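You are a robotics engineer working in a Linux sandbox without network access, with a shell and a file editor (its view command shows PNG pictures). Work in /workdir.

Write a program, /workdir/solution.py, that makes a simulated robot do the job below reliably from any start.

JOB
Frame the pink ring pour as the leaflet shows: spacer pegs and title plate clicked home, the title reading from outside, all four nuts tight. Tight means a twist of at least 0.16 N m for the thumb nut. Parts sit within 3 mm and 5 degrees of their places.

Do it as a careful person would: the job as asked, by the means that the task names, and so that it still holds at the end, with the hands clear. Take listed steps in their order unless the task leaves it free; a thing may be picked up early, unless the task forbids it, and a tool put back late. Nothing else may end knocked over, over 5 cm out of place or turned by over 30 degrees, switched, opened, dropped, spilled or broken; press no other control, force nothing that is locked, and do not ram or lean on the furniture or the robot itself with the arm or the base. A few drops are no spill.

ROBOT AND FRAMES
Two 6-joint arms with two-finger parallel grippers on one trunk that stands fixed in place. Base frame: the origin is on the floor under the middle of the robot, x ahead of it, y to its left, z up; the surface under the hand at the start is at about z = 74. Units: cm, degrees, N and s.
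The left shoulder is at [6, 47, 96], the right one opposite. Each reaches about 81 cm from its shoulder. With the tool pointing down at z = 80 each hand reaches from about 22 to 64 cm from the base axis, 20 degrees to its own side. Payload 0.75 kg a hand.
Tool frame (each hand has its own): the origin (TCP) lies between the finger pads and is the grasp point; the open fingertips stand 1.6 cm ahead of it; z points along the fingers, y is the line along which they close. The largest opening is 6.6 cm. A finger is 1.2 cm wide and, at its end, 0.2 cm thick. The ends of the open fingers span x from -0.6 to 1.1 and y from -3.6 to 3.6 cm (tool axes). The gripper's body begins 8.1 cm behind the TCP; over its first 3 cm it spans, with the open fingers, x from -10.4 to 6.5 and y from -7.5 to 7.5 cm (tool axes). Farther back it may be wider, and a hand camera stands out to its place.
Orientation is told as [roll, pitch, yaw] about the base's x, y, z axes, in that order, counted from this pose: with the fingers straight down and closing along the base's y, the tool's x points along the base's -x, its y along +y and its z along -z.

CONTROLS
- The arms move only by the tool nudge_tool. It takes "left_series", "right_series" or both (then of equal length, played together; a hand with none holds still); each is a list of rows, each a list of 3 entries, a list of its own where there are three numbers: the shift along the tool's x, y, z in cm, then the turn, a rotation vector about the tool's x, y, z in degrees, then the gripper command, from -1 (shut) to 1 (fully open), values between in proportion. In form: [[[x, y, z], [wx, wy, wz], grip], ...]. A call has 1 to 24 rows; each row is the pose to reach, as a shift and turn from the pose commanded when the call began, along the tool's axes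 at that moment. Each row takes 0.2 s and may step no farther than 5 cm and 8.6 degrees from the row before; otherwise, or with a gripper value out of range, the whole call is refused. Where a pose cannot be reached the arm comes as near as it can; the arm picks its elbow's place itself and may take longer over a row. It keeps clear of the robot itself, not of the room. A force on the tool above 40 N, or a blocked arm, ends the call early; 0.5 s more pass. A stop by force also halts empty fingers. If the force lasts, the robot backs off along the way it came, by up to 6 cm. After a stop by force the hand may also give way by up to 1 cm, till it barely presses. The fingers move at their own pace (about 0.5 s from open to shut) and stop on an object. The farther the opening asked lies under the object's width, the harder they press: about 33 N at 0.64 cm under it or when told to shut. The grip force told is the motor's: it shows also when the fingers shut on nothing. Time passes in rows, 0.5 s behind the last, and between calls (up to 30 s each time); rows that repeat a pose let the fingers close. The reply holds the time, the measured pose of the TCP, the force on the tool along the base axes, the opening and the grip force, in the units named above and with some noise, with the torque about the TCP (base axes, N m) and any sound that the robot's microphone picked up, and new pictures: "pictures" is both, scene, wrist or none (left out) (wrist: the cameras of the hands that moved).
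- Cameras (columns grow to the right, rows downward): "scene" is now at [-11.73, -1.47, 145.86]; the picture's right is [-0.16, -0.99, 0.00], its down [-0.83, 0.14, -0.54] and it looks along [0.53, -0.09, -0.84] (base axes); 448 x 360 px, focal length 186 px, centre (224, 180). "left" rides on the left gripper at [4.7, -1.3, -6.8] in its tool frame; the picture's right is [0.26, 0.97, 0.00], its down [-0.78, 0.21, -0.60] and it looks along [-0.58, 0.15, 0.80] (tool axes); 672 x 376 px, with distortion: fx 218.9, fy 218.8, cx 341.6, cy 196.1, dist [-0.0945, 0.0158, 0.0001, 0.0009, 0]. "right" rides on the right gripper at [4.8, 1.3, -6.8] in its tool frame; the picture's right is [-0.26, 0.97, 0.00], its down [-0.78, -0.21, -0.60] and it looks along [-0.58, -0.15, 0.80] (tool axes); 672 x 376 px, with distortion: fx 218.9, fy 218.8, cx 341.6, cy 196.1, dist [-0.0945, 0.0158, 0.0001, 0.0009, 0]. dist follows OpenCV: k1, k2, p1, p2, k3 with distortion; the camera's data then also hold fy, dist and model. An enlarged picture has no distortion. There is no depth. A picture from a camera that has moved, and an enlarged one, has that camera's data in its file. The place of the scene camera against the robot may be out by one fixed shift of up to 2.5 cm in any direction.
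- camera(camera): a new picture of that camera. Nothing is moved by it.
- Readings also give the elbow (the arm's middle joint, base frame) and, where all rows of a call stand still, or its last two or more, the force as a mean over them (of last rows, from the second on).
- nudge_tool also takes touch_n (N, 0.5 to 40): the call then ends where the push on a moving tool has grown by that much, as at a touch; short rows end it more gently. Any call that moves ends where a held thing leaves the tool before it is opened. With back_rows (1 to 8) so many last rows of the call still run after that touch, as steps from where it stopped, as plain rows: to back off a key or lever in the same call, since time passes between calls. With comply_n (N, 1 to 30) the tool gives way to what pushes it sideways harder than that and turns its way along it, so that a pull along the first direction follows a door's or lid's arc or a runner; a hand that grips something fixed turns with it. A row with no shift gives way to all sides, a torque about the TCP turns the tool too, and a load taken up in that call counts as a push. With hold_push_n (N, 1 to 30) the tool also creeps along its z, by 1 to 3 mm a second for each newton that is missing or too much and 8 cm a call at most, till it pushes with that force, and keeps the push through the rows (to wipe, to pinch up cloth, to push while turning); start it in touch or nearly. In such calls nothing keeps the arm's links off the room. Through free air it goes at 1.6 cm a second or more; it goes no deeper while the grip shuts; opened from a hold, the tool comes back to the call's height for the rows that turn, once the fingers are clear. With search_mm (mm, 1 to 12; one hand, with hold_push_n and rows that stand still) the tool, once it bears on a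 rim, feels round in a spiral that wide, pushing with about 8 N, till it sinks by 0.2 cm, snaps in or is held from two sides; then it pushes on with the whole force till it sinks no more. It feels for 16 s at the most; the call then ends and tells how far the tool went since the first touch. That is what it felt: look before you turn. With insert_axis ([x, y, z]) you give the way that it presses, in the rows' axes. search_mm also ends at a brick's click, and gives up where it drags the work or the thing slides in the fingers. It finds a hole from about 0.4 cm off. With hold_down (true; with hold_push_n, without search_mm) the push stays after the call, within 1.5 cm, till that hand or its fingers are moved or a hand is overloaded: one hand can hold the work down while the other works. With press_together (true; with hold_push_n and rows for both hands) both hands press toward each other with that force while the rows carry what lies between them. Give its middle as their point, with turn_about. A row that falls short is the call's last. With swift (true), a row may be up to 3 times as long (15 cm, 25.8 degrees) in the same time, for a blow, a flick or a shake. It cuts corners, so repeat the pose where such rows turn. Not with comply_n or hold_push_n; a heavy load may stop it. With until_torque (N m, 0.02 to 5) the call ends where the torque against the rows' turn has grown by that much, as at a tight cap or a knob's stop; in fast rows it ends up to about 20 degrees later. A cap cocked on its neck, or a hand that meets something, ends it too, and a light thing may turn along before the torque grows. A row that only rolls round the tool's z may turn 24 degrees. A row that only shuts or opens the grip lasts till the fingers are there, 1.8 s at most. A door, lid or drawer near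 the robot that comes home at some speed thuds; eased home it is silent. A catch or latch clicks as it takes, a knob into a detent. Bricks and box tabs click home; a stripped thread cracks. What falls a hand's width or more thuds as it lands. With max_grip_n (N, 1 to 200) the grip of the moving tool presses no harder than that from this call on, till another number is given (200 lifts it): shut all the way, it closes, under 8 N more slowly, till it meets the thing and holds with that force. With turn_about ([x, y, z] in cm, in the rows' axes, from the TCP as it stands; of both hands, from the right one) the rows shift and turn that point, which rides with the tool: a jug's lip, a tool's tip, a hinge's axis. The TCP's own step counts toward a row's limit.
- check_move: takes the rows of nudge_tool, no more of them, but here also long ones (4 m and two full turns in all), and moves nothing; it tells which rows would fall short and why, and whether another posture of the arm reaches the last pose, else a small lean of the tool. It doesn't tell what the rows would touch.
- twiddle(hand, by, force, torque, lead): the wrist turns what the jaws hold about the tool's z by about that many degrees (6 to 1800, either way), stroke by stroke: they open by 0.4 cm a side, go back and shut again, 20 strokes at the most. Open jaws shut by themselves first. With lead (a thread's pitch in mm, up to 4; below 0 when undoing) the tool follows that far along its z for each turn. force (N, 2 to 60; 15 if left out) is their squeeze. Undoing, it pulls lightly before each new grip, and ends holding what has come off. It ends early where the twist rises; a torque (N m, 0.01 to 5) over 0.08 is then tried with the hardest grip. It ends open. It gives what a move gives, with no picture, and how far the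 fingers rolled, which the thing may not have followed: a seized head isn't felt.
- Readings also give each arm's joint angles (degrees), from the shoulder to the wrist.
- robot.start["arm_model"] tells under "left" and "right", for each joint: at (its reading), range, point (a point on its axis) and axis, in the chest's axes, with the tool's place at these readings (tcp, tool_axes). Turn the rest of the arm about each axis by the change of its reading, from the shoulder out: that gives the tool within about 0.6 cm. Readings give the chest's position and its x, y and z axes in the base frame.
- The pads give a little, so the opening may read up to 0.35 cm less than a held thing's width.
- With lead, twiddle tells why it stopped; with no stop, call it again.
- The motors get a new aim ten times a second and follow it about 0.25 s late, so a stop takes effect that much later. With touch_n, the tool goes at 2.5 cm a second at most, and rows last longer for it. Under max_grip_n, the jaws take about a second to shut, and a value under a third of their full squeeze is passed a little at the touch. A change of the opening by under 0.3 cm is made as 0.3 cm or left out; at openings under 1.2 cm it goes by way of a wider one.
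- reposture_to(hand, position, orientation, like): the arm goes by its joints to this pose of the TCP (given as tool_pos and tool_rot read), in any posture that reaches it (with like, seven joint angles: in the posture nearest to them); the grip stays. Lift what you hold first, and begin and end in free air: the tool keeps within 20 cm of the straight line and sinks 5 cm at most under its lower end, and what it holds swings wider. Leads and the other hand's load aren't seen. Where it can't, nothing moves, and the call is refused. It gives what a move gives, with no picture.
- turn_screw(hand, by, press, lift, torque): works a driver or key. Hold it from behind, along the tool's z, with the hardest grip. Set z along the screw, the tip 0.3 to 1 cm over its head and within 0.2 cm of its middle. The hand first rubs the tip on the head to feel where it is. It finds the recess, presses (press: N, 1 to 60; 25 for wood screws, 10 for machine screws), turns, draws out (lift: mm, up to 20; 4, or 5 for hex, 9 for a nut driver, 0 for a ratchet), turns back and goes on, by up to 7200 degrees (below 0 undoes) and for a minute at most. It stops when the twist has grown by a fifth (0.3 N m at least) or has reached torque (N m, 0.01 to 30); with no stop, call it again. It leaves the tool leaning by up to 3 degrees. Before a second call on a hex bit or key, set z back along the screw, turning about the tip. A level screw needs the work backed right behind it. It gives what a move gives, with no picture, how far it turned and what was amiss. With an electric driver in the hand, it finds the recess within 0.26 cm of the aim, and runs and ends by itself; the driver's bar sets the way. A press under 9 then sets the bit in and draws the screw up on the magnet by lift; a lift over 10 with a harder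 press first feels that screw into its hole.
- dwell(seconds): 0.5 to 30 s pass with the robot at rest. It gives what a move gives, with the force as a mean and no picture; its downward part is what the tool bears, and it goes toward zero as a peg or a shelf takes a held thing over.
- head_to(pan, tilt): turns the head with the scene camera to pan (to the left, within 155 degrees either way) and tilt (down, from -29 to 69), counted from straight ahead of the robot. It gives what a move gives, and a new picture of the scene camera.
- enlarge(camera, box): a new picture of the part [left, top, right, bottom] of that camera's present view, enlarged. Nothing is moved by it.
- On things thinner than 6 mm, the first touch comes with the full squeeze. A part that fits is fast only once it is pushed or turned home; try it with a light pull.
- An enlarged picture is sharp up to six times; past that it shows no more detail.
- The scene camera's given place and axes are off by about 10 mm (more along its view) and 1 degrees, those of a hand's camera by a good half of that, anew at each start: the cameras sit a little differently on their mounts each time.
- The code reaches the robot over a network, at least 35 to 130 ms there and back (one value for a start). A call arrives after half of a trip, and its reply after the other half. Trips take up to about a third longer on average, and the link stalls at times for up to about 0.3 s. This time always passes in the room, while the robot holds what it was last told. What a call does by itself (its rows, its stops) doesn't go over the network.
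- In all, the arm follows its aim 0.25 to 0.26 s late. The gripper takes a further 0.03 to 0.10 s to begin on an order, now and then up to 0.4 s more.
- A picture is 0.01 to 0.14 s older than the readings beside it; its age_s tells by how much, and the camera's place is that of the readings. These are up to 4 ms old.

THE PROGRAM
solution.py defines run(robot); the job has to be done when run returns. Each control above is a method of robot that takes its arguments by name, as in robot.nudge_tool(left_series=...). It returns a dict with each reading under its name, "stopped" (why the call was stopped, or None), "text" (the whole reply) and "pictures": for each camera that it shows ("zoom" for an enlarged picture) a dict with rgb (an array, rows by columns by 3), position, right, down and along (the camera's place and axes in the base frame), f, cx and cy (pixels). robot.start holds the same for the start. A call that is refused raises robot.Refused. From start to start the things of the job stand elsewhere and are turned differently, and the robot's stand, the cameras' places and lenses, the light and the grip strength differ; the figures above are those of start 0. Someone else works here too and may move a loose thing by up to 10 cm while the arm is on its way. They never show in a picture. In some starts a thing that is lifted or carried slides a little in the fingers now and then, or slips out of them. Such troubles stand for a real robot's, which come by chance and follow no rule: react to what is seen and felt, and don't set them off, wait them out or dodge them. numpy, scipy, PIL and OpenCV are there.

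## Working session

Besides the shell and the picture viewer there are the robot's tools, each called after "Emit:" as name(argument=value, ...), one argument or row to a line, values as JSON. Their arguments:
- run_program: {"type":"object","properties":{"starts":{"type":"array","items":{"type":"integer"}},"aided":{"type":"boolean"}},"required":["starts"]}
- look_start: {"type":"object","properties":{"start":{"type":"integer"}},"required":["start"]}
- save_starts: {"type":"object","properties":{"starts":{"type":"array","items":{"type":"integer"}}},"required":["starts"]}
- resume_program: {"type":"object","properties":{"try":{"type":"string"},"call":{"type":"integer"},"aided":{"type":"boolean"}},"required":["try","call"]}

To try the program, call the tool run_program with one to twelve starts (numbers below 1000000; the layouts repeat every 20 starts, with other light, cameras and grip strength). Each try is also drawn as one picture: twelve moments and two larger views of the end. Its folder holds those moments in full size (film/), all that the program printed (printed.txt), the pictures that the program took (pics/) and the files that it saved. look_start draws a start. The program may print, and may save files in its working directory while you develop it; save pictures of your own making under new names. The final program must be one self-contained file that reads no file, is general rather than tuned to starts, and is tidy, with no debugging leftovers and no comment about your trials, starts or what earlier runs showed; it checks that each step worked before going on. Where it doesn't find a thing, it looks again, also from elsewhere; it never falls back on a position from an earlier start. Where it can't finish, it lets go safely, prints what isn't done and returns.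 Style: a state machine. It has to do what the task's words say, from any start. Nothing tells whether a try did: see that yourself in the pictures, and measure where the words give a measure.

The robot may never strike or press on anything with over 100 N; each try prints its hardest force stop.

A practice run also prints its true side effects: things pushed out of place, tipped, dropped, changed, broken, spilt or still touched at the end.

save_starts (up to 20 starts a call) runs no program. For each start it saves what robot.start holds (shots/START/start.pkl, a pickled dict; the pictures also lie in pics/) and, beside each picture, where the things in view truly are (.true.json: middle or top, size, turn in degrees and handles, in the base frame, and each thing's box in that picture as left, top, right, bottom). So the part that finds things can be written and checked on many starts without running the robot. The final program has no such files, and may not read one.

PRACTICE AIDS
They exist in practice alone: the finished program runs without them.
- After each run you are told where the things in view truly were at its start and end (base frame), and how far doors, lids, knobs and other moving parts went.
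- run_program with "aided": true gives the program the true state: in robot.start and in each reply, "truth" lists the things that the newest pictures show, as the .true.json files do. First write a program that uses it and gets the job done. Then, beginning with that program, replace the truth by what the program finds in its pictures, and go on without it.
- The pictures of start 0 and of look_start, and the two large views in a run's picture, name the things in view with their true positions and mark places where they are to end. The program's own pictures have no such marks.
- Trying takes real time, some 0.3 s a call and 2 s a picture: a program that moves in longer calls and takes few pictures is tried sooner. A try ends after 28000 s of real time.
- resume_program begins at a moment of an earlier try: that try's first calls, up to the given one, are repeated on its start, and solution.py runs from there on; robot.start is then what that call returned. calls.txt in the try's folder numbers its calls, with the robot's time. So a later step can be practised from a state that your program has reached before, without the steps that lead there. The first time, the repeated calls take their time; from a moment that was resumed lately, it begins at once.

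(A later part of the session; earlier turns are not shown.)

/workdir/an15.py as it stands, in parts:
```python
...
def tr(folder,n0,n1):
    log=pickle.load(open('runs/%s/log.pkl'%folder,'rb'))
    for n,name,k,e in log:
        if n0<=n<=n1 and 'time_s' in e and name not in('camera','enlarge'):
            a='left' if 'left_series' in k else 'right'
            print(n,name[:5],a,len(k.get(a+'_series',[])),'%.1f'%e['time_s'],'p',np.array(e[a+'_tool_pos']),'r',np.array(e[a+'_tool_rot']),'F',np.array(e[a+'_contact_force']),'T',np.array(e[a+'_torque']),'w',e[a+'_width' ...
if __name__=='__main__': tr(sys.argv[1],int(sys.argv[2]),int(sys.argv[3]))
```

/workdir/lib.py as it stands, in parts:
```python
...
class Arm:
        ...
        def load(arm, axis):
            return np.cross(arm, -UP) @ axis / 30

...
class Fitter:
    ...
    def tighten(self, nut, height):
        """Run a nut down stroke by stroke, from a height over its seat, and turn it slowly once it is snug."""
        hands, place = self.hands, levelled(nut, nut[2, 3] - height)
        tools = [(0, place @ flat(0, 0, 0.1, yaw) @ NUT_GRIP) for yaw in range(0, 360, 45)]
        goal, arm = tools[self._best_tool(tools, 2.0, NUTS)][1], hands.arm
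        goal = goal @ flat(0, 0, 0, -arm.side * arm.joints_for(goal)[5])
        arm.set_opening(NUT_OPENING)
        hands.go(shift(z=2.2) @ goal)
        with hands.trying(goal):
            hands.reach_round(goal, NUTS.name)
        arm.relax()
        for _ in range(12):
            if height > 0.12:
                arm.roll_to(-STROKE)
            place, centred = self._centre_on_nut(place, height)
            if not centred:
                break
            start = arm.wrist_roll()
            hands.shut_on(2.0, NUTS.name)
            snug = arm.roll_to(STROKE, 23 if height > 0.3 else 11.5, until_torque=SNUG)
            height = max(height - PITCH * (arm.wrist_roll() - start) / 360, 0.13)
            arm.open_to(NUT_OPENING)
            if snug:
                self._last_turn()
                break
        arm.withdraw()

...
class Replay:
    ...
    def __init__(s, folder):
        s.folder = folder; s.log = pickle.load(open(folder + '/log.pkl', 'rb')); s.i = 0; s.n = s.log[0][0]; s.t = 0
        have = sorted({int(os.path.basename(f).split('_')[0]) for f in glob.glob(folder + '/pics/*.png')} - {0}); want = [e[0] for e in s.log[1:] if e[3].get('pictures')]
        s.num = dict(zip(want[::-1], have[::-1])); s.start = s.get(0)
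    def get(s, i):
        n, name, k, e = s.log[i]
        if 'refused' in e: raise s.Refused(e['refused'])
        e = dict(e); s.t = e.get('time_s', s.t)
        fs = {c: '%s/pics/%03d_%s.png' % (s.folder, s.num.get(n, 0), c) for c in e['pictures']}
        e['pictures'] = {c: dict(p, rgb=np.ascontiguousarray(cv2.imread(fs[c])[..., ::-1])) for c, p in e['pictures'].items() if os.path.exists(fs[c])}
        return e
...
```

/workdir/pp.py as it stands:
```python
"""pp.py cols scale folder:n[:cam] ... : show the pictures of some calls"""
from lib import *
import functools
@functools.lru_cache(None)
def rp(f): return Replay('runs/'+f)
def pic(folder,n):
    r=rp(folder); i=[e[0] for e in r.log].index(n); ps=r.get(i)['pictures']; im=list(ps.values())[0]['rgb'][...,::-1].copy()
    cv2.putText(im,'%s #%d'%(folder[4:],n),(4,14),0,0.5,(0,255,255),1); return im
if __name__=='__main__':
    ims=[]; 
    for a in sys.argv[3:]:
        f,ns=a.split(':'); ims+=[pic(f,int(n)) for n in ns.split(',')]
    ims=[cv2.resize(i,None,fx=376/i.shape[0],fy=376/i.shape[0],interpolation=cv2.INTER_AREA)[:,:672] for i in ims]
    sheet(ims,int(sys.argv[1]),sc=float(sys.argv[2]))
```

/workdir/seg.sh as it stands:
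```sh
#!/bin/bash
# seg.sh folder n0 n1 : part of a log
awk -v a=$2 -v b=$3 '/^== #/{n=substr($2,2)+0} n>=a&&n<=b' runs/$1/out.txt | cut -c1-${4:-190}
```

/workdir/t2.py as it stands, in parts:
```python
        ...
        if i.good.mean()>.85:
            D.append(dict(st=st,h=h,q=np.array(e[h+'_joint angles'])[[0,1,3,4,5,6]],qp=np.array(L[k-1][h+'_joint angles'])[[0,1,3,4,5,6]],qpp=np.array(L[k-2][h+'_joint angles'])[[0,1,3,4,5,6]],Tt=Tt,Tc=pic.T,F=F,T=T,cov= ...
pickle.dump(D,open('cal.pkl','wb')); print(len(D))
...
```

View /workdir/v/a.png

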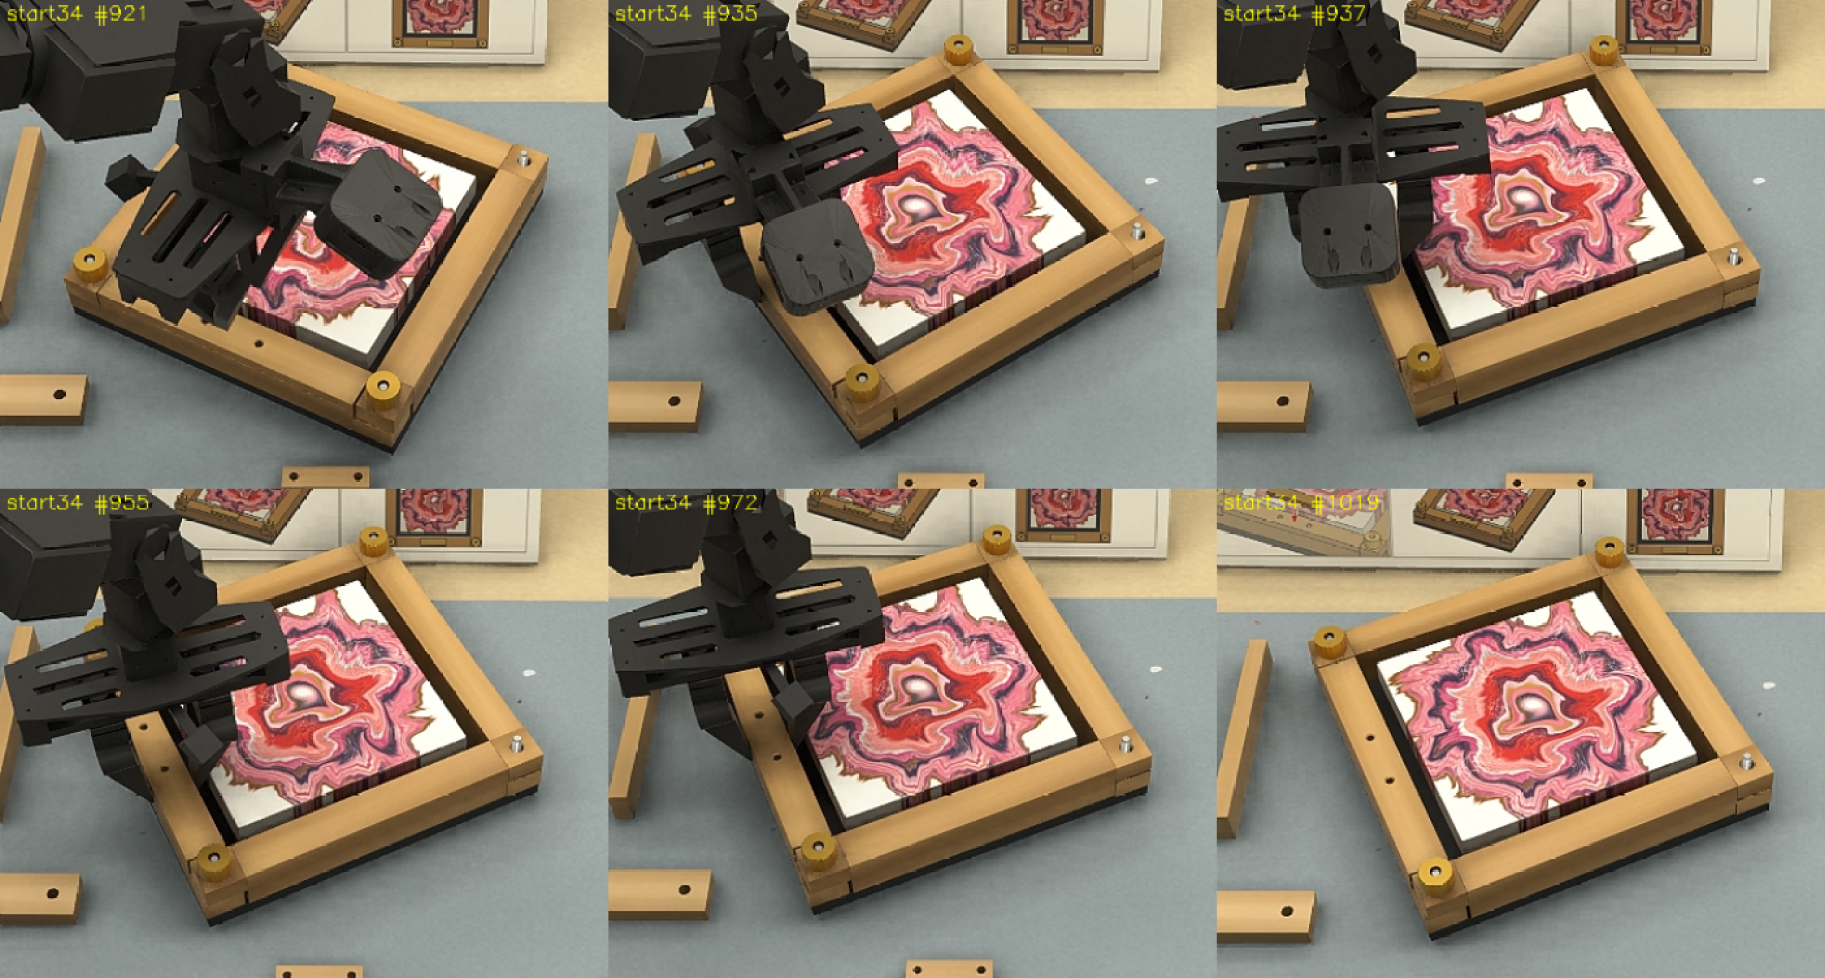

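```bash
cd /workdir && ./seg.sh 035_start25 1090 1181 250 | grep -v "roll #\|centre #\|locate" | head -50; ./seg.sh 035_start21 325 385 250 | grep -v "locate" | head -60;  ./seg.sh 035_start22 175 215 250 | grep -v "locate" | head -40
```

```text
== #1092 1669s turn_frame
  grip 0.1s left [ 0.   -9.8   1.75] n 6/6
  watch #1096 True [  53.96    5.31   75.76 -138.35    0.  ] 0.1s
  grasp left #1101 tip [47.14 12.43 77.77] miss [-0.08 -0.02  0.08] rot [0.24 0.46 0.08] F [ 1.8 -2.6  5. ] w 2.31
  watch #1104 True [  53.98    5.34   75.76 -138.61    0.  ] 0.1s
    lead #1104 True want [  53.94    5.13   75.76 -141.33    0.  ] w 2.34 F [-8.7  4.3  0.4]
  watch #1106 True [  54.63    5.67   75.76 -147.28    0.  ] 0.2s
    lead #1106 True want [  53.94    5.13   75.76 -150.35    0.  ] w 2.40 F [-9.2  5.8  0.1]
  watch #1108 True [  54.68    5.73   75.76 -146.97    0.  ] 0.5s
    lead #1108 True want [  53.94    5.13   75.76 -150.35    0.  ] w 2.46 F [-6.1  4.2 -1.6]
  watch #1110 True [  54.69    5.73   75.76 -147.      0.  ] 0.5s
    lead #1110 True want [  53.94    5.13   75.76 -150.35    0.  ] w 2.55 F [ 4.5 -1.6 -2.5]
  watch #1114 True [  54.69    5.73   75.76 -147.02    0.  ] 0.1s
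== #1114 1697s choose
  plan 0.3s back [  54.69    5.73   75.76 -147.02    0.  ] seat 12 stay True
== #1114 1697s take
== #1114 1697s relay
  best_spot 0.0s thumb nut inf None
relay: no thumb nut can be brought to its seat
== #1114 1697s recover
== #1117 1702s survey
  watch #1119 True [  54.7     5.74   75.76 -147.02    0.  ] 0.1s
  survey 0.7s title plate [43.3 24.7 88.4]
== #1122 1705s choose
== #1122 1705s search
  watch #1123 True [  54.7     5.74   75.76 -147.03    0.  ] 0.1s
  survey 0.7s title plate [42.7 24.9 88.4]
== #1141 1735s choose
== #1141 1735s search
  watch #1143 True [  54.69    5.74   75.76 -147.03    0.  ] 0.1s
  survey 0.7s title plate [43.3 24.7 88.4]
== #1161 1767s choose
== #1161 1767s search
  watch #1163 True [  54.7     5.74   75.76 -147.01    0.  ] 0.1s
  survey 0.7s title plate [43.3 24.7 88.4]
== #1181 1799s choose
== #1181 1799s search
Not done: thumb nut, title plate.
END steps 113 setbacks 4 t 1803 filled 12
== #336 520s choose
  plan 1.0s back [46.24 11.97 75.8  76.61  0.  ] seat 6 stay True
== #336 520s take
== #336 520s relay
  best_spot 2.6s lower rail 7.15 [28.52 26.69 74.7  90.65  0.  ]
  examine lower rail #339 q 0.99 [47.2  -5.22 74.67  0.76  0.09] (was [47.09 -5.31 74.7   0.41  3.03]) 0.1s
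relay: the lower rail cannot be put aside
== #339 530s recover
== #342 534s survey
  watch #345 True [46.28 11.96 75.8  76.57  0.  ] 0.0s
  survey 1.5s upper rail [ 47.3 -22.    0.7]; upper rail [ 47.2 -10.9   0.7]; lower rail [47.1 -5.3  0.4]; thumb nut [27.1 -2.9  0.6]; thumb nut [ 31.4 -13.1   0.6]; thumb nut [ 34.7 -29.    0.6]; thumb nut [ 29.9 -20.7   0.6]; title plate [29.6  3.5
== #348 542s choose
  plan 1.0s back [46.28 11.96 75.8  76.57  0.  ] seat 6 stay True
== #348 542s take
== #348 542s relay
  best_spot 2.6s lower rail 7.16 [28.52 26.69 74.7  90.64  0.  ]
  examine lower rail #351 q 0.97 [47.19 -5.21 74.67  0.75  0.1 ] (was [47.09 -5.32 74.7   0.44  3.1 ]) 0.1s
relay: the lower rail cannot be put aside
== #351 557s recover
== #354 561s survey
  watch #357 True [46.28 11.96 75.8  76.57  0.  ] 0.0s
  survey 1.5s upper rail [ 47.3 -22.    0.7]; upper rail [ 47.2 -11.2   0.7]; lower rail [47.1 -5.3  0.4]; thumb nut [ 31.4 -13.1   0.7]; thumb nut [27.1 -2.9  0.7]; thumb nut [ 34.8 -29.1   0.7]; thumb nut [ 29.9 -20.7   0.7]; title plate [29.8  3.5
== #360 568s choose
  plan 0.9s back [46.28 11.96 75.8  76.57  0.  ] seat 6 stay True
== #360 568s take
== #360 568s relay
  best_spot 2.6s lower rail 7.16 [28.52 26.68 74.7  90.65  0.  ]
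  examine lower rail #363 q 1.00 [47.2  -5.22 74.67  0.75  0.31] (was [47.08 -5.31 74.7   0.42  3.11]) 0.1s
  grasp left #369 tip [41.22 -5.41 76.46] miss [ 0.01 -0.12  0.09] rot [-0.32 -0.36 -0.31] F [-3.4  5.   1.1] w 2.32
  held #372 True [   4.85   -0.04    5.88 -175.16    0.61  -39.45] w 2.32
    bring #373 h 0.91 -> 0.84 F [ 1.2 -0.7  0.5]
  lineup 0.07 #378 tip [28.55 20.66 76.66] miss [-0.01 -0.03 -0.3 ] rot [-0.42  0.17  0.02] F [-0.6  0.5 -0.2] w 2.32
    bring #379 h -0.30 -> -0.14 F [-2.   3.2  7.5]
== #381 610s take
  examine lower rail #383 q 0.99 [28.44 26.8  74.66 90.62  0.01] (was [28.52 26.68 74.7  90.65  0.  ]) 0.0s
  grasp left #389 tip [28.41 26.87 76.37] miss [-0.03  0.07  0.06] rot [-0.08  0.17  0.12] F [-0.7 -0.2  4.3] w 2.32
== #175 279s choose
  plan 0.3s back [46.81 -6.56 75.76 -0.56  0.  ] seat 1 stay True
== #175 279s take
  examine spacer peg #179 q 0.50 [34.48 21.27 76.3  -7.65 38.86] (was [34.33 21.44 76.16 -0.68  0.  ]) 0.2s
take: the spacer peg is not where it was seen
== #179 289s recover
== #182 294s survey
  watch #184 True [46.83 -6.56 75.76 -0.57  0.  ] 0.0s
  survey 2.5s picture [50.1 17.1 -0.6]; lower rail [ 48.7 -22.4  -0.6]; drilled rail [ 48.5 -33.7  -0.7]; upper rail [ 48.5 -39.3  -0.6]; upper rail [ 48.6 -28.1  -0.6]; upper rail [ 36.4  14.7 -90.8]; spacer peg [34.3 21.4 -0.7]; thumb nut [ 44.8 -4
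== #187 298s choose
  plan 0.3s back [46.83 -6.56 75.76 -0.57  0.  ] seat 1 stay True
== #187 298s take
  examine spacer peg #190 q 0.67 [ 34.61  21.35  76.02 -13.06  51.02] (was [34.32 21.4  76.16 -0.66  0.  ]) 0.2s
== #190 306s choose
  plan 0.3s back [46.83 -6.56 75.76 -0.57  0.  ] seat 1 stay True
== #190 306s take
== #190 306s relay
  best_spot 0.1s spacer peg inf None
relay: no spacer peg can be brought to its seat
== #190 306s recover
== #193 312s survey
  watch #195 True [46.83 -6.56 75.76 -0.57  0.  ] 0.0s
  survey 2.5s picture [50.1 17.1 -0.6]; lower rail [ 48.7 -22.4  -0.6]; drilled rail [ 48.5 -33.7  -0.7]; upper rail [ 48.5 -39.3  -0.6]; upper rail [ 48.6 -28.   -0.6]; spacer peg [34.9 21.6 -0.7]; thumb nut [ 29.6 -19.9  -0.7]; thumb nut [ 31.5 -13
== #198 315s choose
  plan 0.3s back [46.83 -6.56 75.76 -0.57  0.  ] seat 1 stay True
== #198 315s take
  examine spacer peg #201 q 0.93 [34.58 21.44 76.01 -5.82 34.91] (was [34.93 21.61 76.16 -0.68  0.  ]) 0.2s
  examine spacer peg #204 q 0.96 [34.55 21.4  76.   -5.78 35.02] (was [34.58 21.44 76.01 -5.82 34.91]) 0.2s
  grasp left #209 tip [34.82 21.33 75.66] miss [-0.   -0.06  0.02] rot [ 0.06 -0.17 -0.33] F [-0.4 -0.9  3.5] w 2.44
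== #210 336s insert
  watch #215 True [46.82 -6.56 75.76 -0.57  0.  ] 0.0s
  held #215 True [  0.45  -0.02   1.2   40.92 152.37  10.  ] w 2.44
    bring #216 h 1.80 -> 1.92 F [-9.1  7.4  1.9]
  lineup 0.99 #222 tip [51.07 -2.38 77.08] miss [ 0.03 -0.02 -0.08] rot [-0.09  0.03 -0.05] F [-2.5  1.9  0.8] w 2.44
    bring #223 h 0.75 -> 0.84 F [-6.   5.7  1.6]
    rub #224 r 0.22 tip [51.17 -2.48 76.73] F [-3.8  3.   3.7]
    #228 367s nudge_tool: heard: snap
```

```bash
cd /workdir && cat st1.py && python3 st1.py 035
```

```text
import re,glob,sys
for f in sorted(glob.glob('runs/%s_start*/out.txt'%sys.argv[1])):
    L=open(f).read().split('\n')
    for i,l in enumerate(L):
        if 'h 0.45 ->' in l:
            held=[x for x in L[i-6:i] if 'held' in x][-1]; lu=L[i-1]; loc=[x for x in L[i-8:i] if 'locate' in x][-1]
            m=[x for x in L[i:i+12] if 'measured' in x][0]
            print(f[9:16],l.split()[1],'h',l.split()[5],'Fz',l.split()[-1][:-1],'| held',re.findall(r'-?\d+\.\d*',held)[:3],'dz',re.findall(r'-?\d+\.\d*',loc.split(' d ')[1])[:3],'| lu',lu.split()[1],re.search(r'miss (\[.*?\])',lu).group(1),'|',m[m.index('nut')+4:][:22])
start20 #564 h 0.54 Fz 6.5 | held ['-0.08', '-0.04', '0.75'] dz ['0.02', '0.', '0.01'] | lu 1.19 [ 0.03 -0.03 -0.17] | [-0.08 -0.07  0.59 -0.
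start20 #679 h 1.03 Fz 8.4 | held ['-0.08', '-0.03', '0.74'] dz ['-0.04', '-0.03', '-0.02'] | lu 1.44 [-0.03  0.    0.06] | [-0.    0.12  0.46  0.
start20 #767 h 0.51 Fz 1.1 | held ['-0.08', '-0.03', '0.83'] dz ['-0.01', '0.04', '0.03'] | lu 1.42 [ 0.03 -0.01  0.07] | [ 0.05 -0.04  0.4   2.
start20 #907 h 0.82 Fz 4.5 | held ['0.', '-0.02', '0.7'] dz ['-0.03', '-0.09', '-0.'] | lu 1.23 [-0.04 -0.08 -0.18] | [-0.04  0.05  0.43  0.
start21 #599 h 0.58 Fz 6.4 | held ['-0.24', '0.03', '0.63'] dz ['-0.07', '-0.01', '-0.05'] | lu 1.02 [-0.   -0.01 -0.25] | [-0.09  0.01  0.65 -1.
start21 #725 h 0.52 Fz 7.6 | held ['-0.35', '0.', '0.85'] dz ['-0.05', '-0.06', '0.07'] | lu 1.10 [-0.02 -0.03 -0.37] | [-0.04 -0.06  0.54 -3.
start21 #872 h 0.50 Fz 3.5 | held ['-0.1', '-0.', '0.67'] dz ['0.09', '0.05', '0.08'] | lu 1.46 [0.02 0.03 0.12] | [ 0.02 -0.07  0.57 -0.
start21 #1029 h 0.52 Fz 3.6 | held ['0.07', '-0.', '0.73'] dz ['0.04', '0.06', '0.04'] | lu 1.37 [-0.02 -0.03  0.11] | [0.06 0.   0.4  1.23 8
start24 #582 h 0.59 Fz 8.1 | held ['-0.07', '0.01', '0.6'] dz ['0.02', '0.08', '0.05'] | lu 1.38 [ 0.03  0.   -0.05] | [ 0.03 -0.05  0.5  -0.
start24 #711 h 0.49 Fz  | held ['-0.37', '0.02', '0.87'] dz ['-0.01', '-0.01', '0.02'] | lu 1.19 [ 0.09  0.07 -0.24] | [ 0.01 -0.05  0.38 -2.
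start24 #799 h 0.58 Fz 1.1 | held ['-0.05', '0.', '0.88'] dz ['-0.05', '-0.01', '0.05'] | lu 1.34 [ 0.02  0.01 -0.1 ] | [ 0.03 -0.07  0.51  1.
start24 #1008 h 0.41 Fz 3.6 | held ['-0.18', '0.', '0.58'] dz ['-0.03', '0.1', '0.08'] | lu 1.08 [-0.04 -0.03 -0.21] | [-0.11 -0.06  0.51  1.
start25 #530 h 0.53 Fz 3.7 | held ['-0.07', '0.01', '0.62'] dz ['-0.01', '0.09', '0.08'] | lu 1.37 [-0.02 -0.01  0.04] | [-0.04 -0.02  0.59  0.
start25 #642 h 0.94 Fz 6.2 | held ['0.02', '-0.01', '0.62'] dz ['0.04', '-0.01', '0.09'] | lu 1.27 [ 0.   -0.02 -0.22] | None fast False
start25 #745 h 0.61 Fz 6.2 | held ['-0.05', '0.', '0.72'] dz ['-0.03', '-0.05', '0.02'] | lu 1.33 [ 0.02 -0.02  0.16] | [ 0.03 -0.04  0.53 -0.
start25 #925 h 0.58 Fz 3.9 | held ['-0.03', '0.', '0.61'] dz ['0.06', '-0.05', '0.01'] | lu 1.09 [ 0.02 -0.05 -0.18] | [ 0.03  0.01  0.56 -1.
start29 #607 h 0.51 Fz 6.1 | held ['-0.08', '0.', '0.68'] dz ['-0.01', '0.1', '0.01'] | lu 1.45 [ 0.01  0.05 -0.02] | [-0.06 -0.04  0.54 -0.
start29 #733 h 0.50 Fz  | held ['-0.04', '-0.', '0.82'] dz ['-0.07', '0.01', '-0.01'] | lu 1.34 [ 0.04  0.02 -0.04] | [-0.05 -0.05  0.33  0.
start29 #829 h 0.48 Fz 3.6 | held ['-0.2', '0.01', '0.87'] dz ['0.06', '0.08', '0.'] | lu 1.35 [ 0.05 -0.02  0.01] | [-0.15  0.05  0.36  2.
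start29 #966 h 0.80 Fz 4.7 | held ['0.01', '0.', '0.38'] dz ['0.03', '0.05', '0.07'] | lu 1.14 [-0.02  0.04 -0.15] | [-0.03  0.02  0.46  0.
start30 #476 h 0.56 Fz 10.9 | held ['0.06', '0.05', '0.69'] dz ['0.07', '0.14', '0.06'] | lu 1.25 [-0.    0.01 -0.29] | [-0.08 -0.08  0.64  0.
start30 #586 h 0.61 Fz 2.7 | held ['-0.', '0.04', '0.54'] dz ['0.08', '-0.01', '0.15'] | lu 1.19 [ 0.01 -0.03 -0.07] | [ 0.09  0.11  0.46 -0.
start30 #698 h 0.64 Fz 5.5 | held ['0.07', '0.05', '0.73'] dz ['-0.03', '-0.03', '0.1'] | lu 1.37 [0.04 0.03 0.13] | [0.08 0.11 0.38 0.08 0
start30 #851 h 0.85 Fz 6.5 | held ['-0.06', '0.04', '0.69'] dz ['0.04', '-0.02', '-0.02'] | lu 1.36 [-0.02  0.04 -0.01] | None fast False
start34 #541 h 0.58 Fz 9.4 | held ['0.01', '-0.', '0.84'] dz ['0.04', '0.13', '0.02'] | lu 1.03 [ 0.02 -0.06 -0.32] | [ 0.    0.09  0.16  4.
start34 #565 h 0.31 Fz 8.1 | held ['-0.11', '-0.01', '0.9'] dz ['-0.03', '-0.13', '0.1'] | lu 1.30 [ 0.01  0.01 -0.35] | [-0.05 -0.08  0.56 -0.
start34 #723 h 0.60 Fz 5.8 | held ['0.01', '-0.02', '0.67'] dz ['-0.05', '-0.03', '-0.04'] | lu 1.28 [-0.05  0.02 -0.2 ] | [-0.    0.08  0.38 -0.
start34 #808 h 0.66 Fz 6.6 | held ['-0.23', '0.01', '0.74'] dz ['0.02', '0.06', '-0.'] | lu 1.37 [-0.   -0.    0.02] | [-0.02 -0.06  0.43  0.
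start34 #1043 h 0.59 Fz 4.1 | held ['-0.06', '-0.', '0.62'] dz ['0.08', '-0.05', '0.04'] | lu 1.12 [-0.03  0.04 -0.35] | [-0.02  0.04  0.57 -0.
start35 #521 h 0.89 Fz 7.4 | held ['-0.02', '-0.08', '0.8'] dz ['0.', '-0.02', '0.05'] | lu 1.18 [ 0.02  0.04 -0.15] | [-0.04 -0.03  0.54 -2.
start35 #792 h 0.40 Fz 4.5 | held ['-0.07', '-0.08', '0.69'] dz ['-0.01', '0.04', '0.11'] | lu 1.34 [ 0.03 -0.04 -0.2 ] | [-0.06 -0.04  0.45  1.
start35 #974 h 0.41 Fz 3.7 | held ['-0.25', '-0.04', '0.73'] dz ['0.04', '0.09', '0.05'] | lu 1.31 [ 0.01 -0.05 -0.03] | [ 0.04  0.01  0.49 -1.
start35 #1069 h 0.79 Fz 6.2 | held ['0.04', '-0.07', '0.76'] dz ['-0.02', '-0.09', '0.06'] | lu 1.03 [ 0.19  0.04 -0.33] | None fast False
start37 #564 h 0.61 Fz 9.1 | held ['0.02', '0.01', '0.77'] dz ['-0.03', '0.04', '-0.02'] | lu 1.35 [-0.02 -0.02 -0.11] | [-0.06 -0.03  0.54 -0.
start37 #689 h 0.51 Fz 6.5 | held ['0.02', '0.01', '0.75'] dz ['-0.06', '0.02', '0.01'] | lu 1.34 [-0.03  0.01  0.09] | [-0.04  0.04  0.49 -0.
start37 #774 h 0.52 Fz 6.7 | held ['-0.04', '0.02', '0.74'] dz ['0.02', '0.02', '0.06'] | lu 1.44 [ 0.02 -0.03  0.06] | [-0.11  0.03  0.52  0.
start37 #921 h 0.43 Fz 4.4 | held ['0.08', '0.01', '0.63'] dz ['-0.03', '0.03', '0.08'] | lu 1.39 [-0.02  0.02  0.04] | [ 0.03 -0.15  0.13 -0.
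```

```bash
cd /workdir && cat > an20.py <<'E'
from lib import *
for f in sorted(glob.glob('runs/035_start*')):
    L=pickle.load(open(f+'/log.pkl','rb'))
    for i,(n,name,k,e) in enumerate(L):
        if name=='nudge_tool' and k.get('until_torque',0)>0.15:
            a='left' if 'left_series' in k else 'right'
            p=L[i-1][3]; q=L[i+1][3]
            j=lambda x:x[a+'_joint angles'][-1]
            # the stroke before
            s=[x for x in L[i-8:i] if x[2].get('until_torque')==0.1][-1]; si=L.index(s)
            print(f[-2:],n,a[0],'ask %.2f'%k['until_torque'],'turned %5.1f'%abs(j(e)-j(p)),'Tz before %5.2f at stop %5.2f'%(p[a+'_torque'][2],e[a+'_torque'][2]),'w %.2f->%.2f grip %.0f'%(p[a+'_width'],e[a+'_width'],p[a+'_gripper_force']),'| snug after %5.1f Tz %5.2f'%(abs(j(s[3])-j(L[si-1][3])),s[3][a+'_torque'][2]),(e['stopped'] or '')[30:52])
E
python3 an20.py
```

```text
20 625 r ask 0.26 turned  19.0 Tz before  0.02 at stop -0.08 w 1.75->1.75 grip 33 | snug after 106.7 Tz -0.19  the torque grew by th
20 742 r ask 0.26 turned  11.1 Tz before  0.00 at stop -0.12 w 1.75->1.75 grip 33 | snug after 114.9 Tz -0.20  the torque grew by th
20 827 r ask 0.26 turned  11.6 Tz before  0.01 at stop -0.05 w 1.75->1.79 grip 33 | snug after 130.1 Tz -0.28  the torque grew by th
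20 966 r ask 0.26 turned  14.5 Tz before -0.13 at stop -0.04 w 1.75->1.75 grip 33 | snug after  90.0 Tz -0.24  the torque grew by th
21 661 l ask 0.26 turned  10.5 Tz before  0.02 at stop -0.07 w 1.75->1.76 grip 33 | snug after 121.9 Tz -0.24 the torque grew by the
21 783 r ask 0.26 turned  16.1 Tz before  0.01 at stop -0.07 w 1.75->1.78 grip 33 | snug after 143.3 Tz -0.22  the torque grew by th
21 934 r ask 0.26 turned  18.5 Tz before -0.09 at stop -0.06 w 1.75->1.78 grip 32 | snug after 168.8 Tz -0.23  the torque grew by th
21 1094 r ask 0.26 turned  14.4 Tz before -0.10 at stop -0.05 w 1.75->1.76 grip 33 | snug after 131.3 Tz -0.23  the torque grew by th
24 638 r ask 0.26 turned  11.1 Tz before -0.11 at stop -0.10 w 1.76->1.78 grip 26 | snug after 152.8 Tz -0.26  the torque grew by th
24 771 r ask 0.26 turned  20.6 Tz before -0.02 at stop -0.13 w 1.76->1.78 grip 26 | snug after 114.4 Tz -0.23  the torque grew by th
24 860 r ask 0.26 turned  69.6 Tz before  0.02 at stop  0.00 w 1.78->1.33 grip 26 | snug after  97.7 Tz -0.28 
24 894 r ask 0.23 turned   3.5 Tz before -0.10 at stop -0.08 w 1.76->1.78 grip 26 | snug after  17.3 Tz -0.20  the torque grew by th
24 1068 r ask 0.26 turned  16.2 Tz before -0.13 at stop -0.14 w 1.76->1.79 grip 26 | snug after 105.9 Tz -0.26  the torque grew by th
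25 589 r ask 0.26 turned  61.9 Tz before  0.02 at stop -0.03 w 1.77->0.00 grip 27 | snug after 115.7 Tz -0.21 : the held thing left 
25 613 r ask 0.26 turned  44.2 Tz before  0.00 at stop -0.11 w 1.80->1.65 grip 27 | snug after   2.0 Tz -0.14 : the torque grew by t
25 804 r ask 0.26 turned  12.0 Tz before -0.04 at stop -0.06 w 1.77->1.77 grip 27 | snug after 118.0 Tz -0.25  the torque grew by th
25 987 r ask 0.26 turned  55.4 Tz before -0.08 at stop  0.08 w 1.77->1.50 grip 27 | snug after 118.1 Tz -0.23 : the torque grew by t
29 666 r ask 0.26 turned  21.3 Tz before  0.05 at stop -0.09 w 1.74->1.76 grip 33 | snug after 126.0 Tz -0.22  the torque grew by th
29 805 r ask 0.26 turned  13.9 Tz before  0.03 at stop -0.08 w 1.74->1.76 grip 33 | snug after  88.8 Tz -0.22  the torque grew by th
29 893 r ask 0.26 turned  15.6 Tz before  0.01 at stop -0.07 w 1.74->1.76 grip 33 | snug after 115.7 Tz -0.18  the torque grew by th
29 1029 r ask 0.26 turned  13.9 Tz before -0.08 at stop -0.04 w 1.74->1.76 grip 33 | snug after 103.7 Tz -0.19  the torque grew by th
30 533 r ask 0.26 turned  22.7 Tz before -0.02 at stop -0.07 w 1.75->1.76 grip 33 | snug after 106.1 Tz -0.17 : the torque grew by t
30 649 r ask 0.26 turned  31.9 Tz before -0.11 at stop  0.09 w 1.75->0.00 grip 33 | snug after  23.9 Tz -0.27 : the held thing left 
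30 670 r ask 0.26 turned   5.6 Tz before -0.12 at stop -0.09 w 1.78->1.78 grip 33 | snug after  31.9 Tz -0.28  the torque grew by th
30 760 r ask 0.26 turned  43.7 Tz before -0.08 at stop  0.08 w 1.88->0.00 grip 33 | snug after 259.3 Tz -0.30 : the held thing left 
30 782 r ask 0.26 turned  39.1 Tz before  0.04 at stop -0.08 w 1.85->1.78 grip 33 | snug after   2.3 Tz -0.13 : the torque grew by t
34 621 r ask 0.26 turned  17.5 Tz before -0.08 at stop -0.15 w 1.76->1.76 grip 29 | snug after 199.9 Tz -0.24  the torque grew by th
34 783 r ask 0.26 turned  16.8 Tz before -0.02 at stop -0.12 w 1.75->1.76 grip 29 | snug after 143.7 Tz -0.20  the torque grew by th
34 868 r ask 0.26 turned  12.4 Tz before  0.03 at stop -0.12 w 1.75->1.76 grip 29 | snug after  94.2 Tz -0.23  the torque grew by th
34 1106 r ask 0.26 turned  15.2 Tz before  0.00 at stop -0.10 w 1.75->1.76 grip 29 | snug after 135.0 Tz -0.21  the torque grew by th
35 582 r ask 0.26 turned  17.1 Tz before -0.07 at stop -0.05 w 1.75->1.77 grip 33 | snug after 160.5 Tz -0.24  the torque grew by th
35 852 r ask 0.26 turned  15.3 Tz before -0.11 at stop -0.09 w 1.75->1.76 grip 33 | snug after 103.1 Tz -0.22  the torque grew by th
35 1035 r ask 0.26 turned  13.3 Tz before -0.11 at stop -0.09 w 1.75->1.77 grip 33 | snug after 124.8 Tz -0.27  the torque grew by th
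37 625 r ask 0.26 turned  20.5 Tz before -0.01 at stop -0.14 w 1.75->1.76 grip 33 | snug after 120.8 Tz -0.21  the torque grew by th
37 750 r ask 0.26 turned  10.7 Tz before  0.07 at stop -0.10 w 1.75->1.76 grip 33 | snug after 114.0 Tz -0.23  the torque grew by th
37 854 r ask 0.26 turned  19.9 Tz before  0.00 at stop -0.05 w 1.75->1.76 grip 34 | snug after 130.5 Tz -0.18  the torque grew by th
37 979 r ask 0.26 turned  12.5 Tz before  0.03 at stop -0.09 w 1.75->1.76 grip 33 | snug after 109.1 Tz -0.22  the torque grew by th
```

```bash
cd /workdir && grep -h "left the tool" -B3 runs/031_start8/out.txt runs/034_start[068]/out.txt | cut -c1-170 | head -40; ./seg.sh 035_start30 858 900 200 | head -30; python3 - <<'E'
from lib import *
r=Replay('runs/035_start30')
print([(n,name,k.get('camera')) for n,name,k,e in r.log if 866<n<905 and e.get('pictures')])
r=Replay('runs/035_start35')
print([(n,name,k.get('camera')) for n,name,k,e in r.log if 1084<n<1125 and e.get('pictures')])
E
```

```text
None [-0.15, 0.07, 0.09]
b5 [([33.8, -9.8, 79.1], -30.0, 0)] fit [ 0.21  0.1  -0.04  0.39  0.6   0.  ] 0.8947368421052632 tool [ 0.32 -0.13 -0.52] F [0.2 1.  4.4] j6 155 w 1.79
None
    #526 775s nudge_tool: stopped in row 14 (right hand): the held thing left the tool; the commanded pose is now the measured one
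stopped in row 14 (right hand): the held thing left the tool; the commanded pose is now the measured one [0.05, 0.01, 0.05]
--
    #1269 2044s nudge_tool: stopped in row 9 (right hand): the torque grew by the amount asked; the commanded pose is now the measured one
    roll #1269 152 j6 61 z 80.42 w 1.88 stopped in row 9 (right hand): the torque grew by the amount asked; the commanded pose is now the measured one
    roll #1271 -1 j6 59 z 80.42 w 3.08 
    #1273 2055s nudge_tool: stopped in row 21 (right hand): the held thing left the tool; the commanded pose is now the measured one
fasten: the right arm was stopped: stopped in row 21 (right hand): the held thing left the tool; the commanded pose is now the measured one
--
    bring #1295 h 1.65 -> 1.31 F [ 6.2  6.7 -8.7]
  lineup 1.34 #1297 tip [ 36.27 -17.21  80.08] miss [ 0.01 -0.05 -0.31] rot [ 0.01  0.15 -0.16] F [ 4.1  3.  -8.2] w 1.75
    bring #1298 h 0.45 -> 0.18 F [-0.2 -1.3 -1.8]
    #1299 2092s nudge_tool: stopped in row 12 (right hand): the held thing left the tool; the commanded pose is now the measured one
insert: the right arm was stopped: stopped in row 12 (right hand): the held thing left the tool; the commanded pose is now the measured one
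--
    bring #906 h 1.65 -> 1.25 F [ 4.3  3.7 -7.2]
  lineup 1.29 #915 tip [ 38.35 -21.04  80.52] miss [-0.05 -0.01 -0.36] rot [-0.12 -0.06 -0.22] F [ 3.7  2.8 -8.2] w 1.84
    bring #916 h 0.45 -> 0.08 F [-1.9 -1.6 -1. ]
    #917 1534s nudge_tool: stopped in row 19 (right hand): the held thing left the tool; the commanded pose is now the measured one
insert: the right arm was stopped: stopped in row 19 (right hand): the held thing left the tool; the commanded pose is now the measured one
--
== #304 460s take
  examine upper rail #306 q 0.78 [ 48.62 -29.18  74.35  -0.     0.2 ] (was [ 48.76 -29.11  74.42  -0.14   0.32]) 0.0s
  grasp right #312 tip [ 46.06 -29.34  76.04] miss [-0.07 -0.16 -0.  ] rot [-0.37  0.14  0.14] F [-3.8 -1.6  2.4] w 2.30
    #313 475s nudge_tool: stopped in row 3 (right hand): the held thing left the tool; the commanded pose is now the measured one
take: the right arm was stopped: stopped in row 3 (right hand): the held thing left the tool; the commanded pose is now the measured one
--
    bring #751 h 1.65 -> 1.10 F [ 5.1  3.9 -6.8]
  lineup 1.03 #754 tip [ 37.27 -15.61  80.  ] miss [ 0.    0.01 -0.62] rot [ 0.07 -0.12 -0.07] F [ 3.4  1.9 -5.5] w 1.75
    bring #755 h 0.45 -> 0.02 F [-3.  -1.2 -0.8]
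    #756 1185s nudge_tool: stopped in row 21 (right hand): the held thing left the tool; the commanded pose is now the measured one
insert: the right arm was stopped: stopped in row 21 (right hand): the held thing left the tool; the commanded pose is now the measured one
== #858 1384s verify
  watch #862 True [47.85 -9.35 75.65 60.74  0.  ] 0.1s
  locate #862 [47.88 -9.33 75.66 60.88  0.17] d [ 0.03 -0.01  0.01 -0.13 -0.12  0.14]
  examine thumb nut #863 q 0.26 [ 52.51 -23.96  78.88  55.99  31.44] (was [ 51.66 -22.66  79.66  60.88   0.17]) 0.1s
  measured #863 thumb nut None fast False
== #863 1392s verify
  watch #866 True [47.85 -9.35 75.65 60.73  0.  ] 0.1s
  locate #866 [47.96 -9.31 75.6  60.7   0.17] d [ 0.09 -0.07 -0.06 -0.04  0.16 -0.02]
  examine thumb nut #867 q 0.38 [ 53.68 -22.84  79.43  59.96  19.33] (was [ 51.71 -22.64  79.63  60.7    0.17]) 0.1s
  measured #867 thumb nut None fast False
verify: the thumb nut is not on its seat
== #867 1396s recover
== #868 1397s survey
  watch #870 True [47.86 -9.35 75.65 60.74  0.  ] 0.1s
  survey 0.7s title plate [ 30.9 -19.8 178. ]
== #873 1400s choose
== #873 1400s search
  watch #874 True [47.86 -9.35 75.65 60.72  0.  ] 0.1s
  survey 0.7s title plate [ 30.9 -19.8 178. ]
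== #892 1430s choose
== #892 1430s search
  watch #894 True [47.85 -9.35 75.65 60.73  0.  ] 0.1s
  survey 0.7s title plate [ 30.9 -19.6 166.8]
[(867, 'enlarge', 'right'), (870, 'enlarge', 'scene'), (871, 'enlarge', 'scene'), (872, 'enlarge', 'scene'), (873, 'enlarge', 'scene'), (874, 'enlarge', 'scene'), (875, 'enlarge', 'scene'), (876, 'enlarge', 'scene'), (877, 'enlarge', 'scene'), (879, 'camera', 'left'), (881, 'camera', 'left'), (883, 'camera', 'left'), (885, 'camera', 'left'), (888, 'camera', 'right'), (890, 'camera', 'right'), (892, 'camera', 'right'), (894, 'enlarge', 'scene'), (895, 'enlarge', 'scene'), (896, 'enlarge', 'scene'), (897, 'enlarge', 'scene'), (899, 'camera', 'left'), (901, 'camera', 'left'), (903, 'camera', 'left')]
[(1085, 'enlarge', 'right'), (1088, 'enlarge', 'scene'), (1089, 'enlarge', 'scene'), (1090, 'enlarge', 'scene'), (1091, 'enlarge', 'scene'), (1092, 'enlarge', 'scene'), (1093, 'enlarge', 'scene'), (1094, 'enlarge', 'scene'), (1095, 'enlarge', 'scene'), (1097, 'camera', 'left'), (1099, 'camera', 'left'), (1101, 'camera', 'left'), (1103, 'camera', 'left'), (1105, 'camera', 'left'), (1108, 'camera', 'right'), (1110, 'camera', 'right'), (1112, 'enlarge', 'scene'), (1113, 'enlarge', 'scene'), (1114, 'enlarge', 'scene'), (1115, 'enlarge', 'scene'), (1117, 'camera', 'left'), (1119, 'camera', 'left'), (1121, 'camera', 'left'), (1123, 'camera', 'left')]
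```

```bash
cd /workdir && python3 pp.py 3 1.0 035_start30:871,888,890 035_start35:1089,1108,1110 035_start25:1120,1137,1139
```

```text
Traceback (most recent call last):
  File "/workdir/pp.py", line 12, in <module>
    f,ns=a.split(':'); ims+=[pic(f,int(n)) for n in ns.split(',')]
                             ~~~^^^^^^^^^^
  File "/workdir/pp.py", line 7, in pic
    r=rp(folder); i=[e[0] for e in r.log].index(n); ps=r.get(i)['pictures']; im=list(ps.values())[0]['rgb'][...,::-1].copy()
                                                                                ~~~~~~~~~~~~~~~~~^^^
IndexError: list index out of range
```

View /workdir/v/a.png

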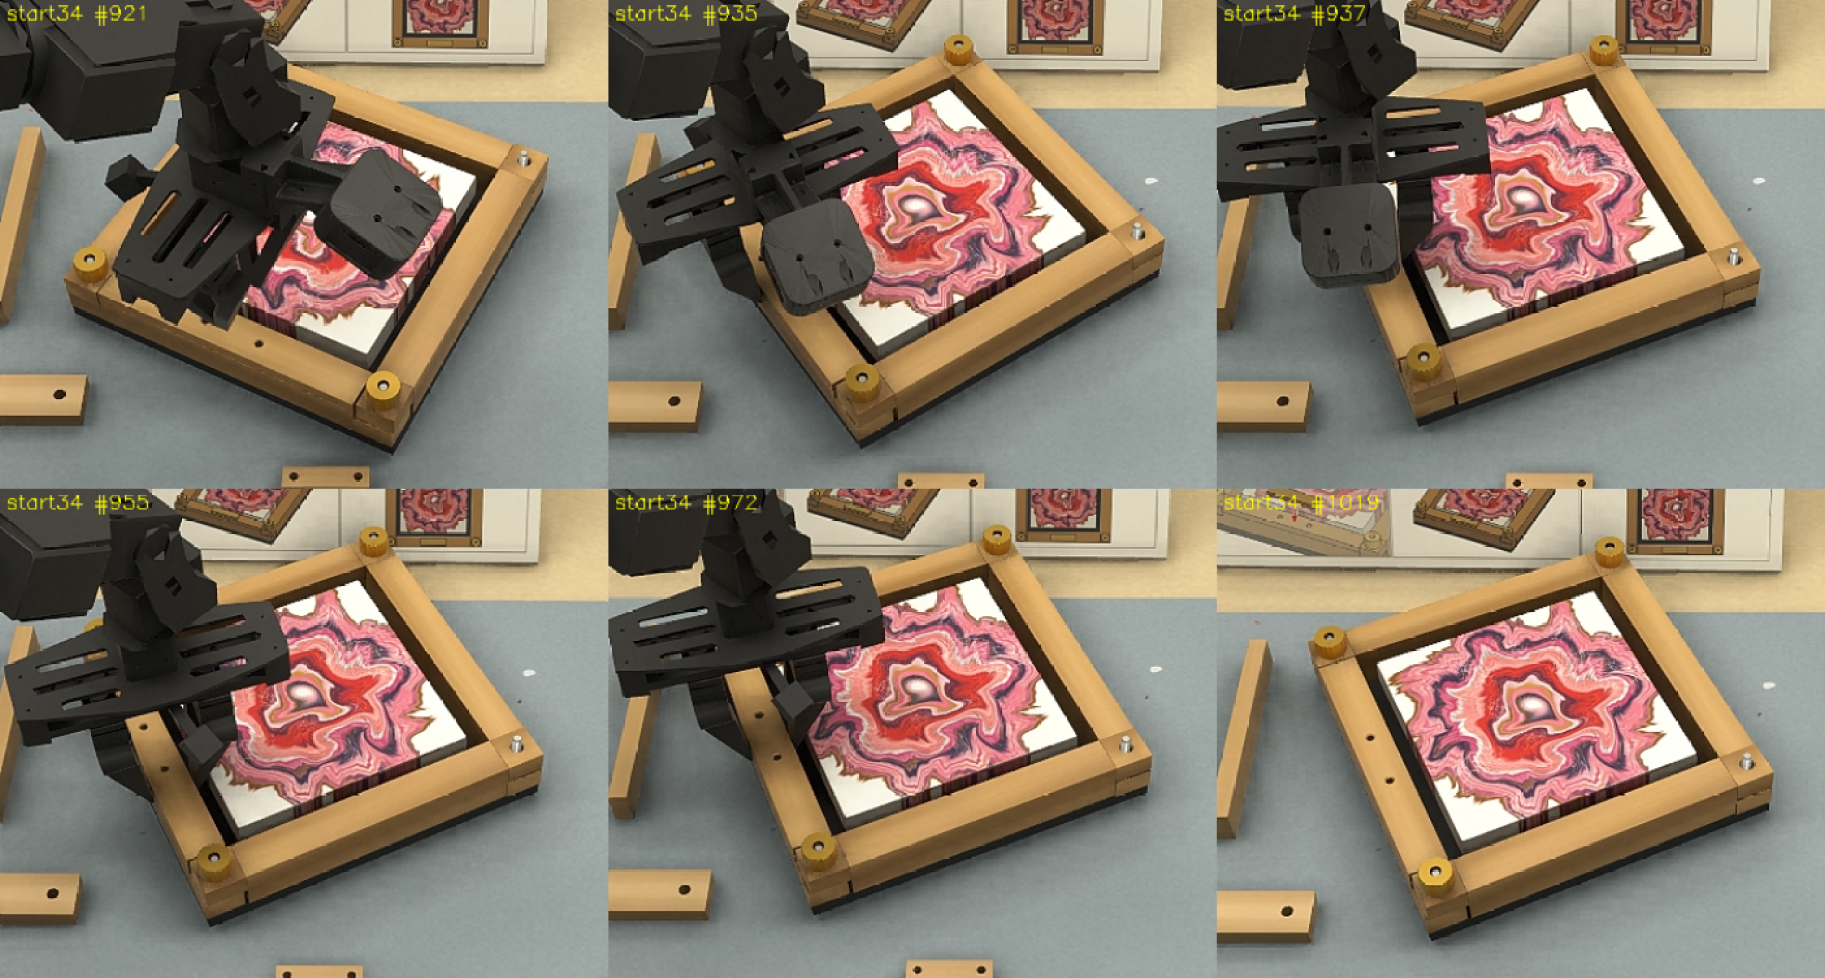

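```bash
cd /workdir && python3 pp.py 3 0.9 035_start30:871,888,890 035_start35:1089,1108,1110 035_start25:1119,1120,1121
```

```text
(no output)
```

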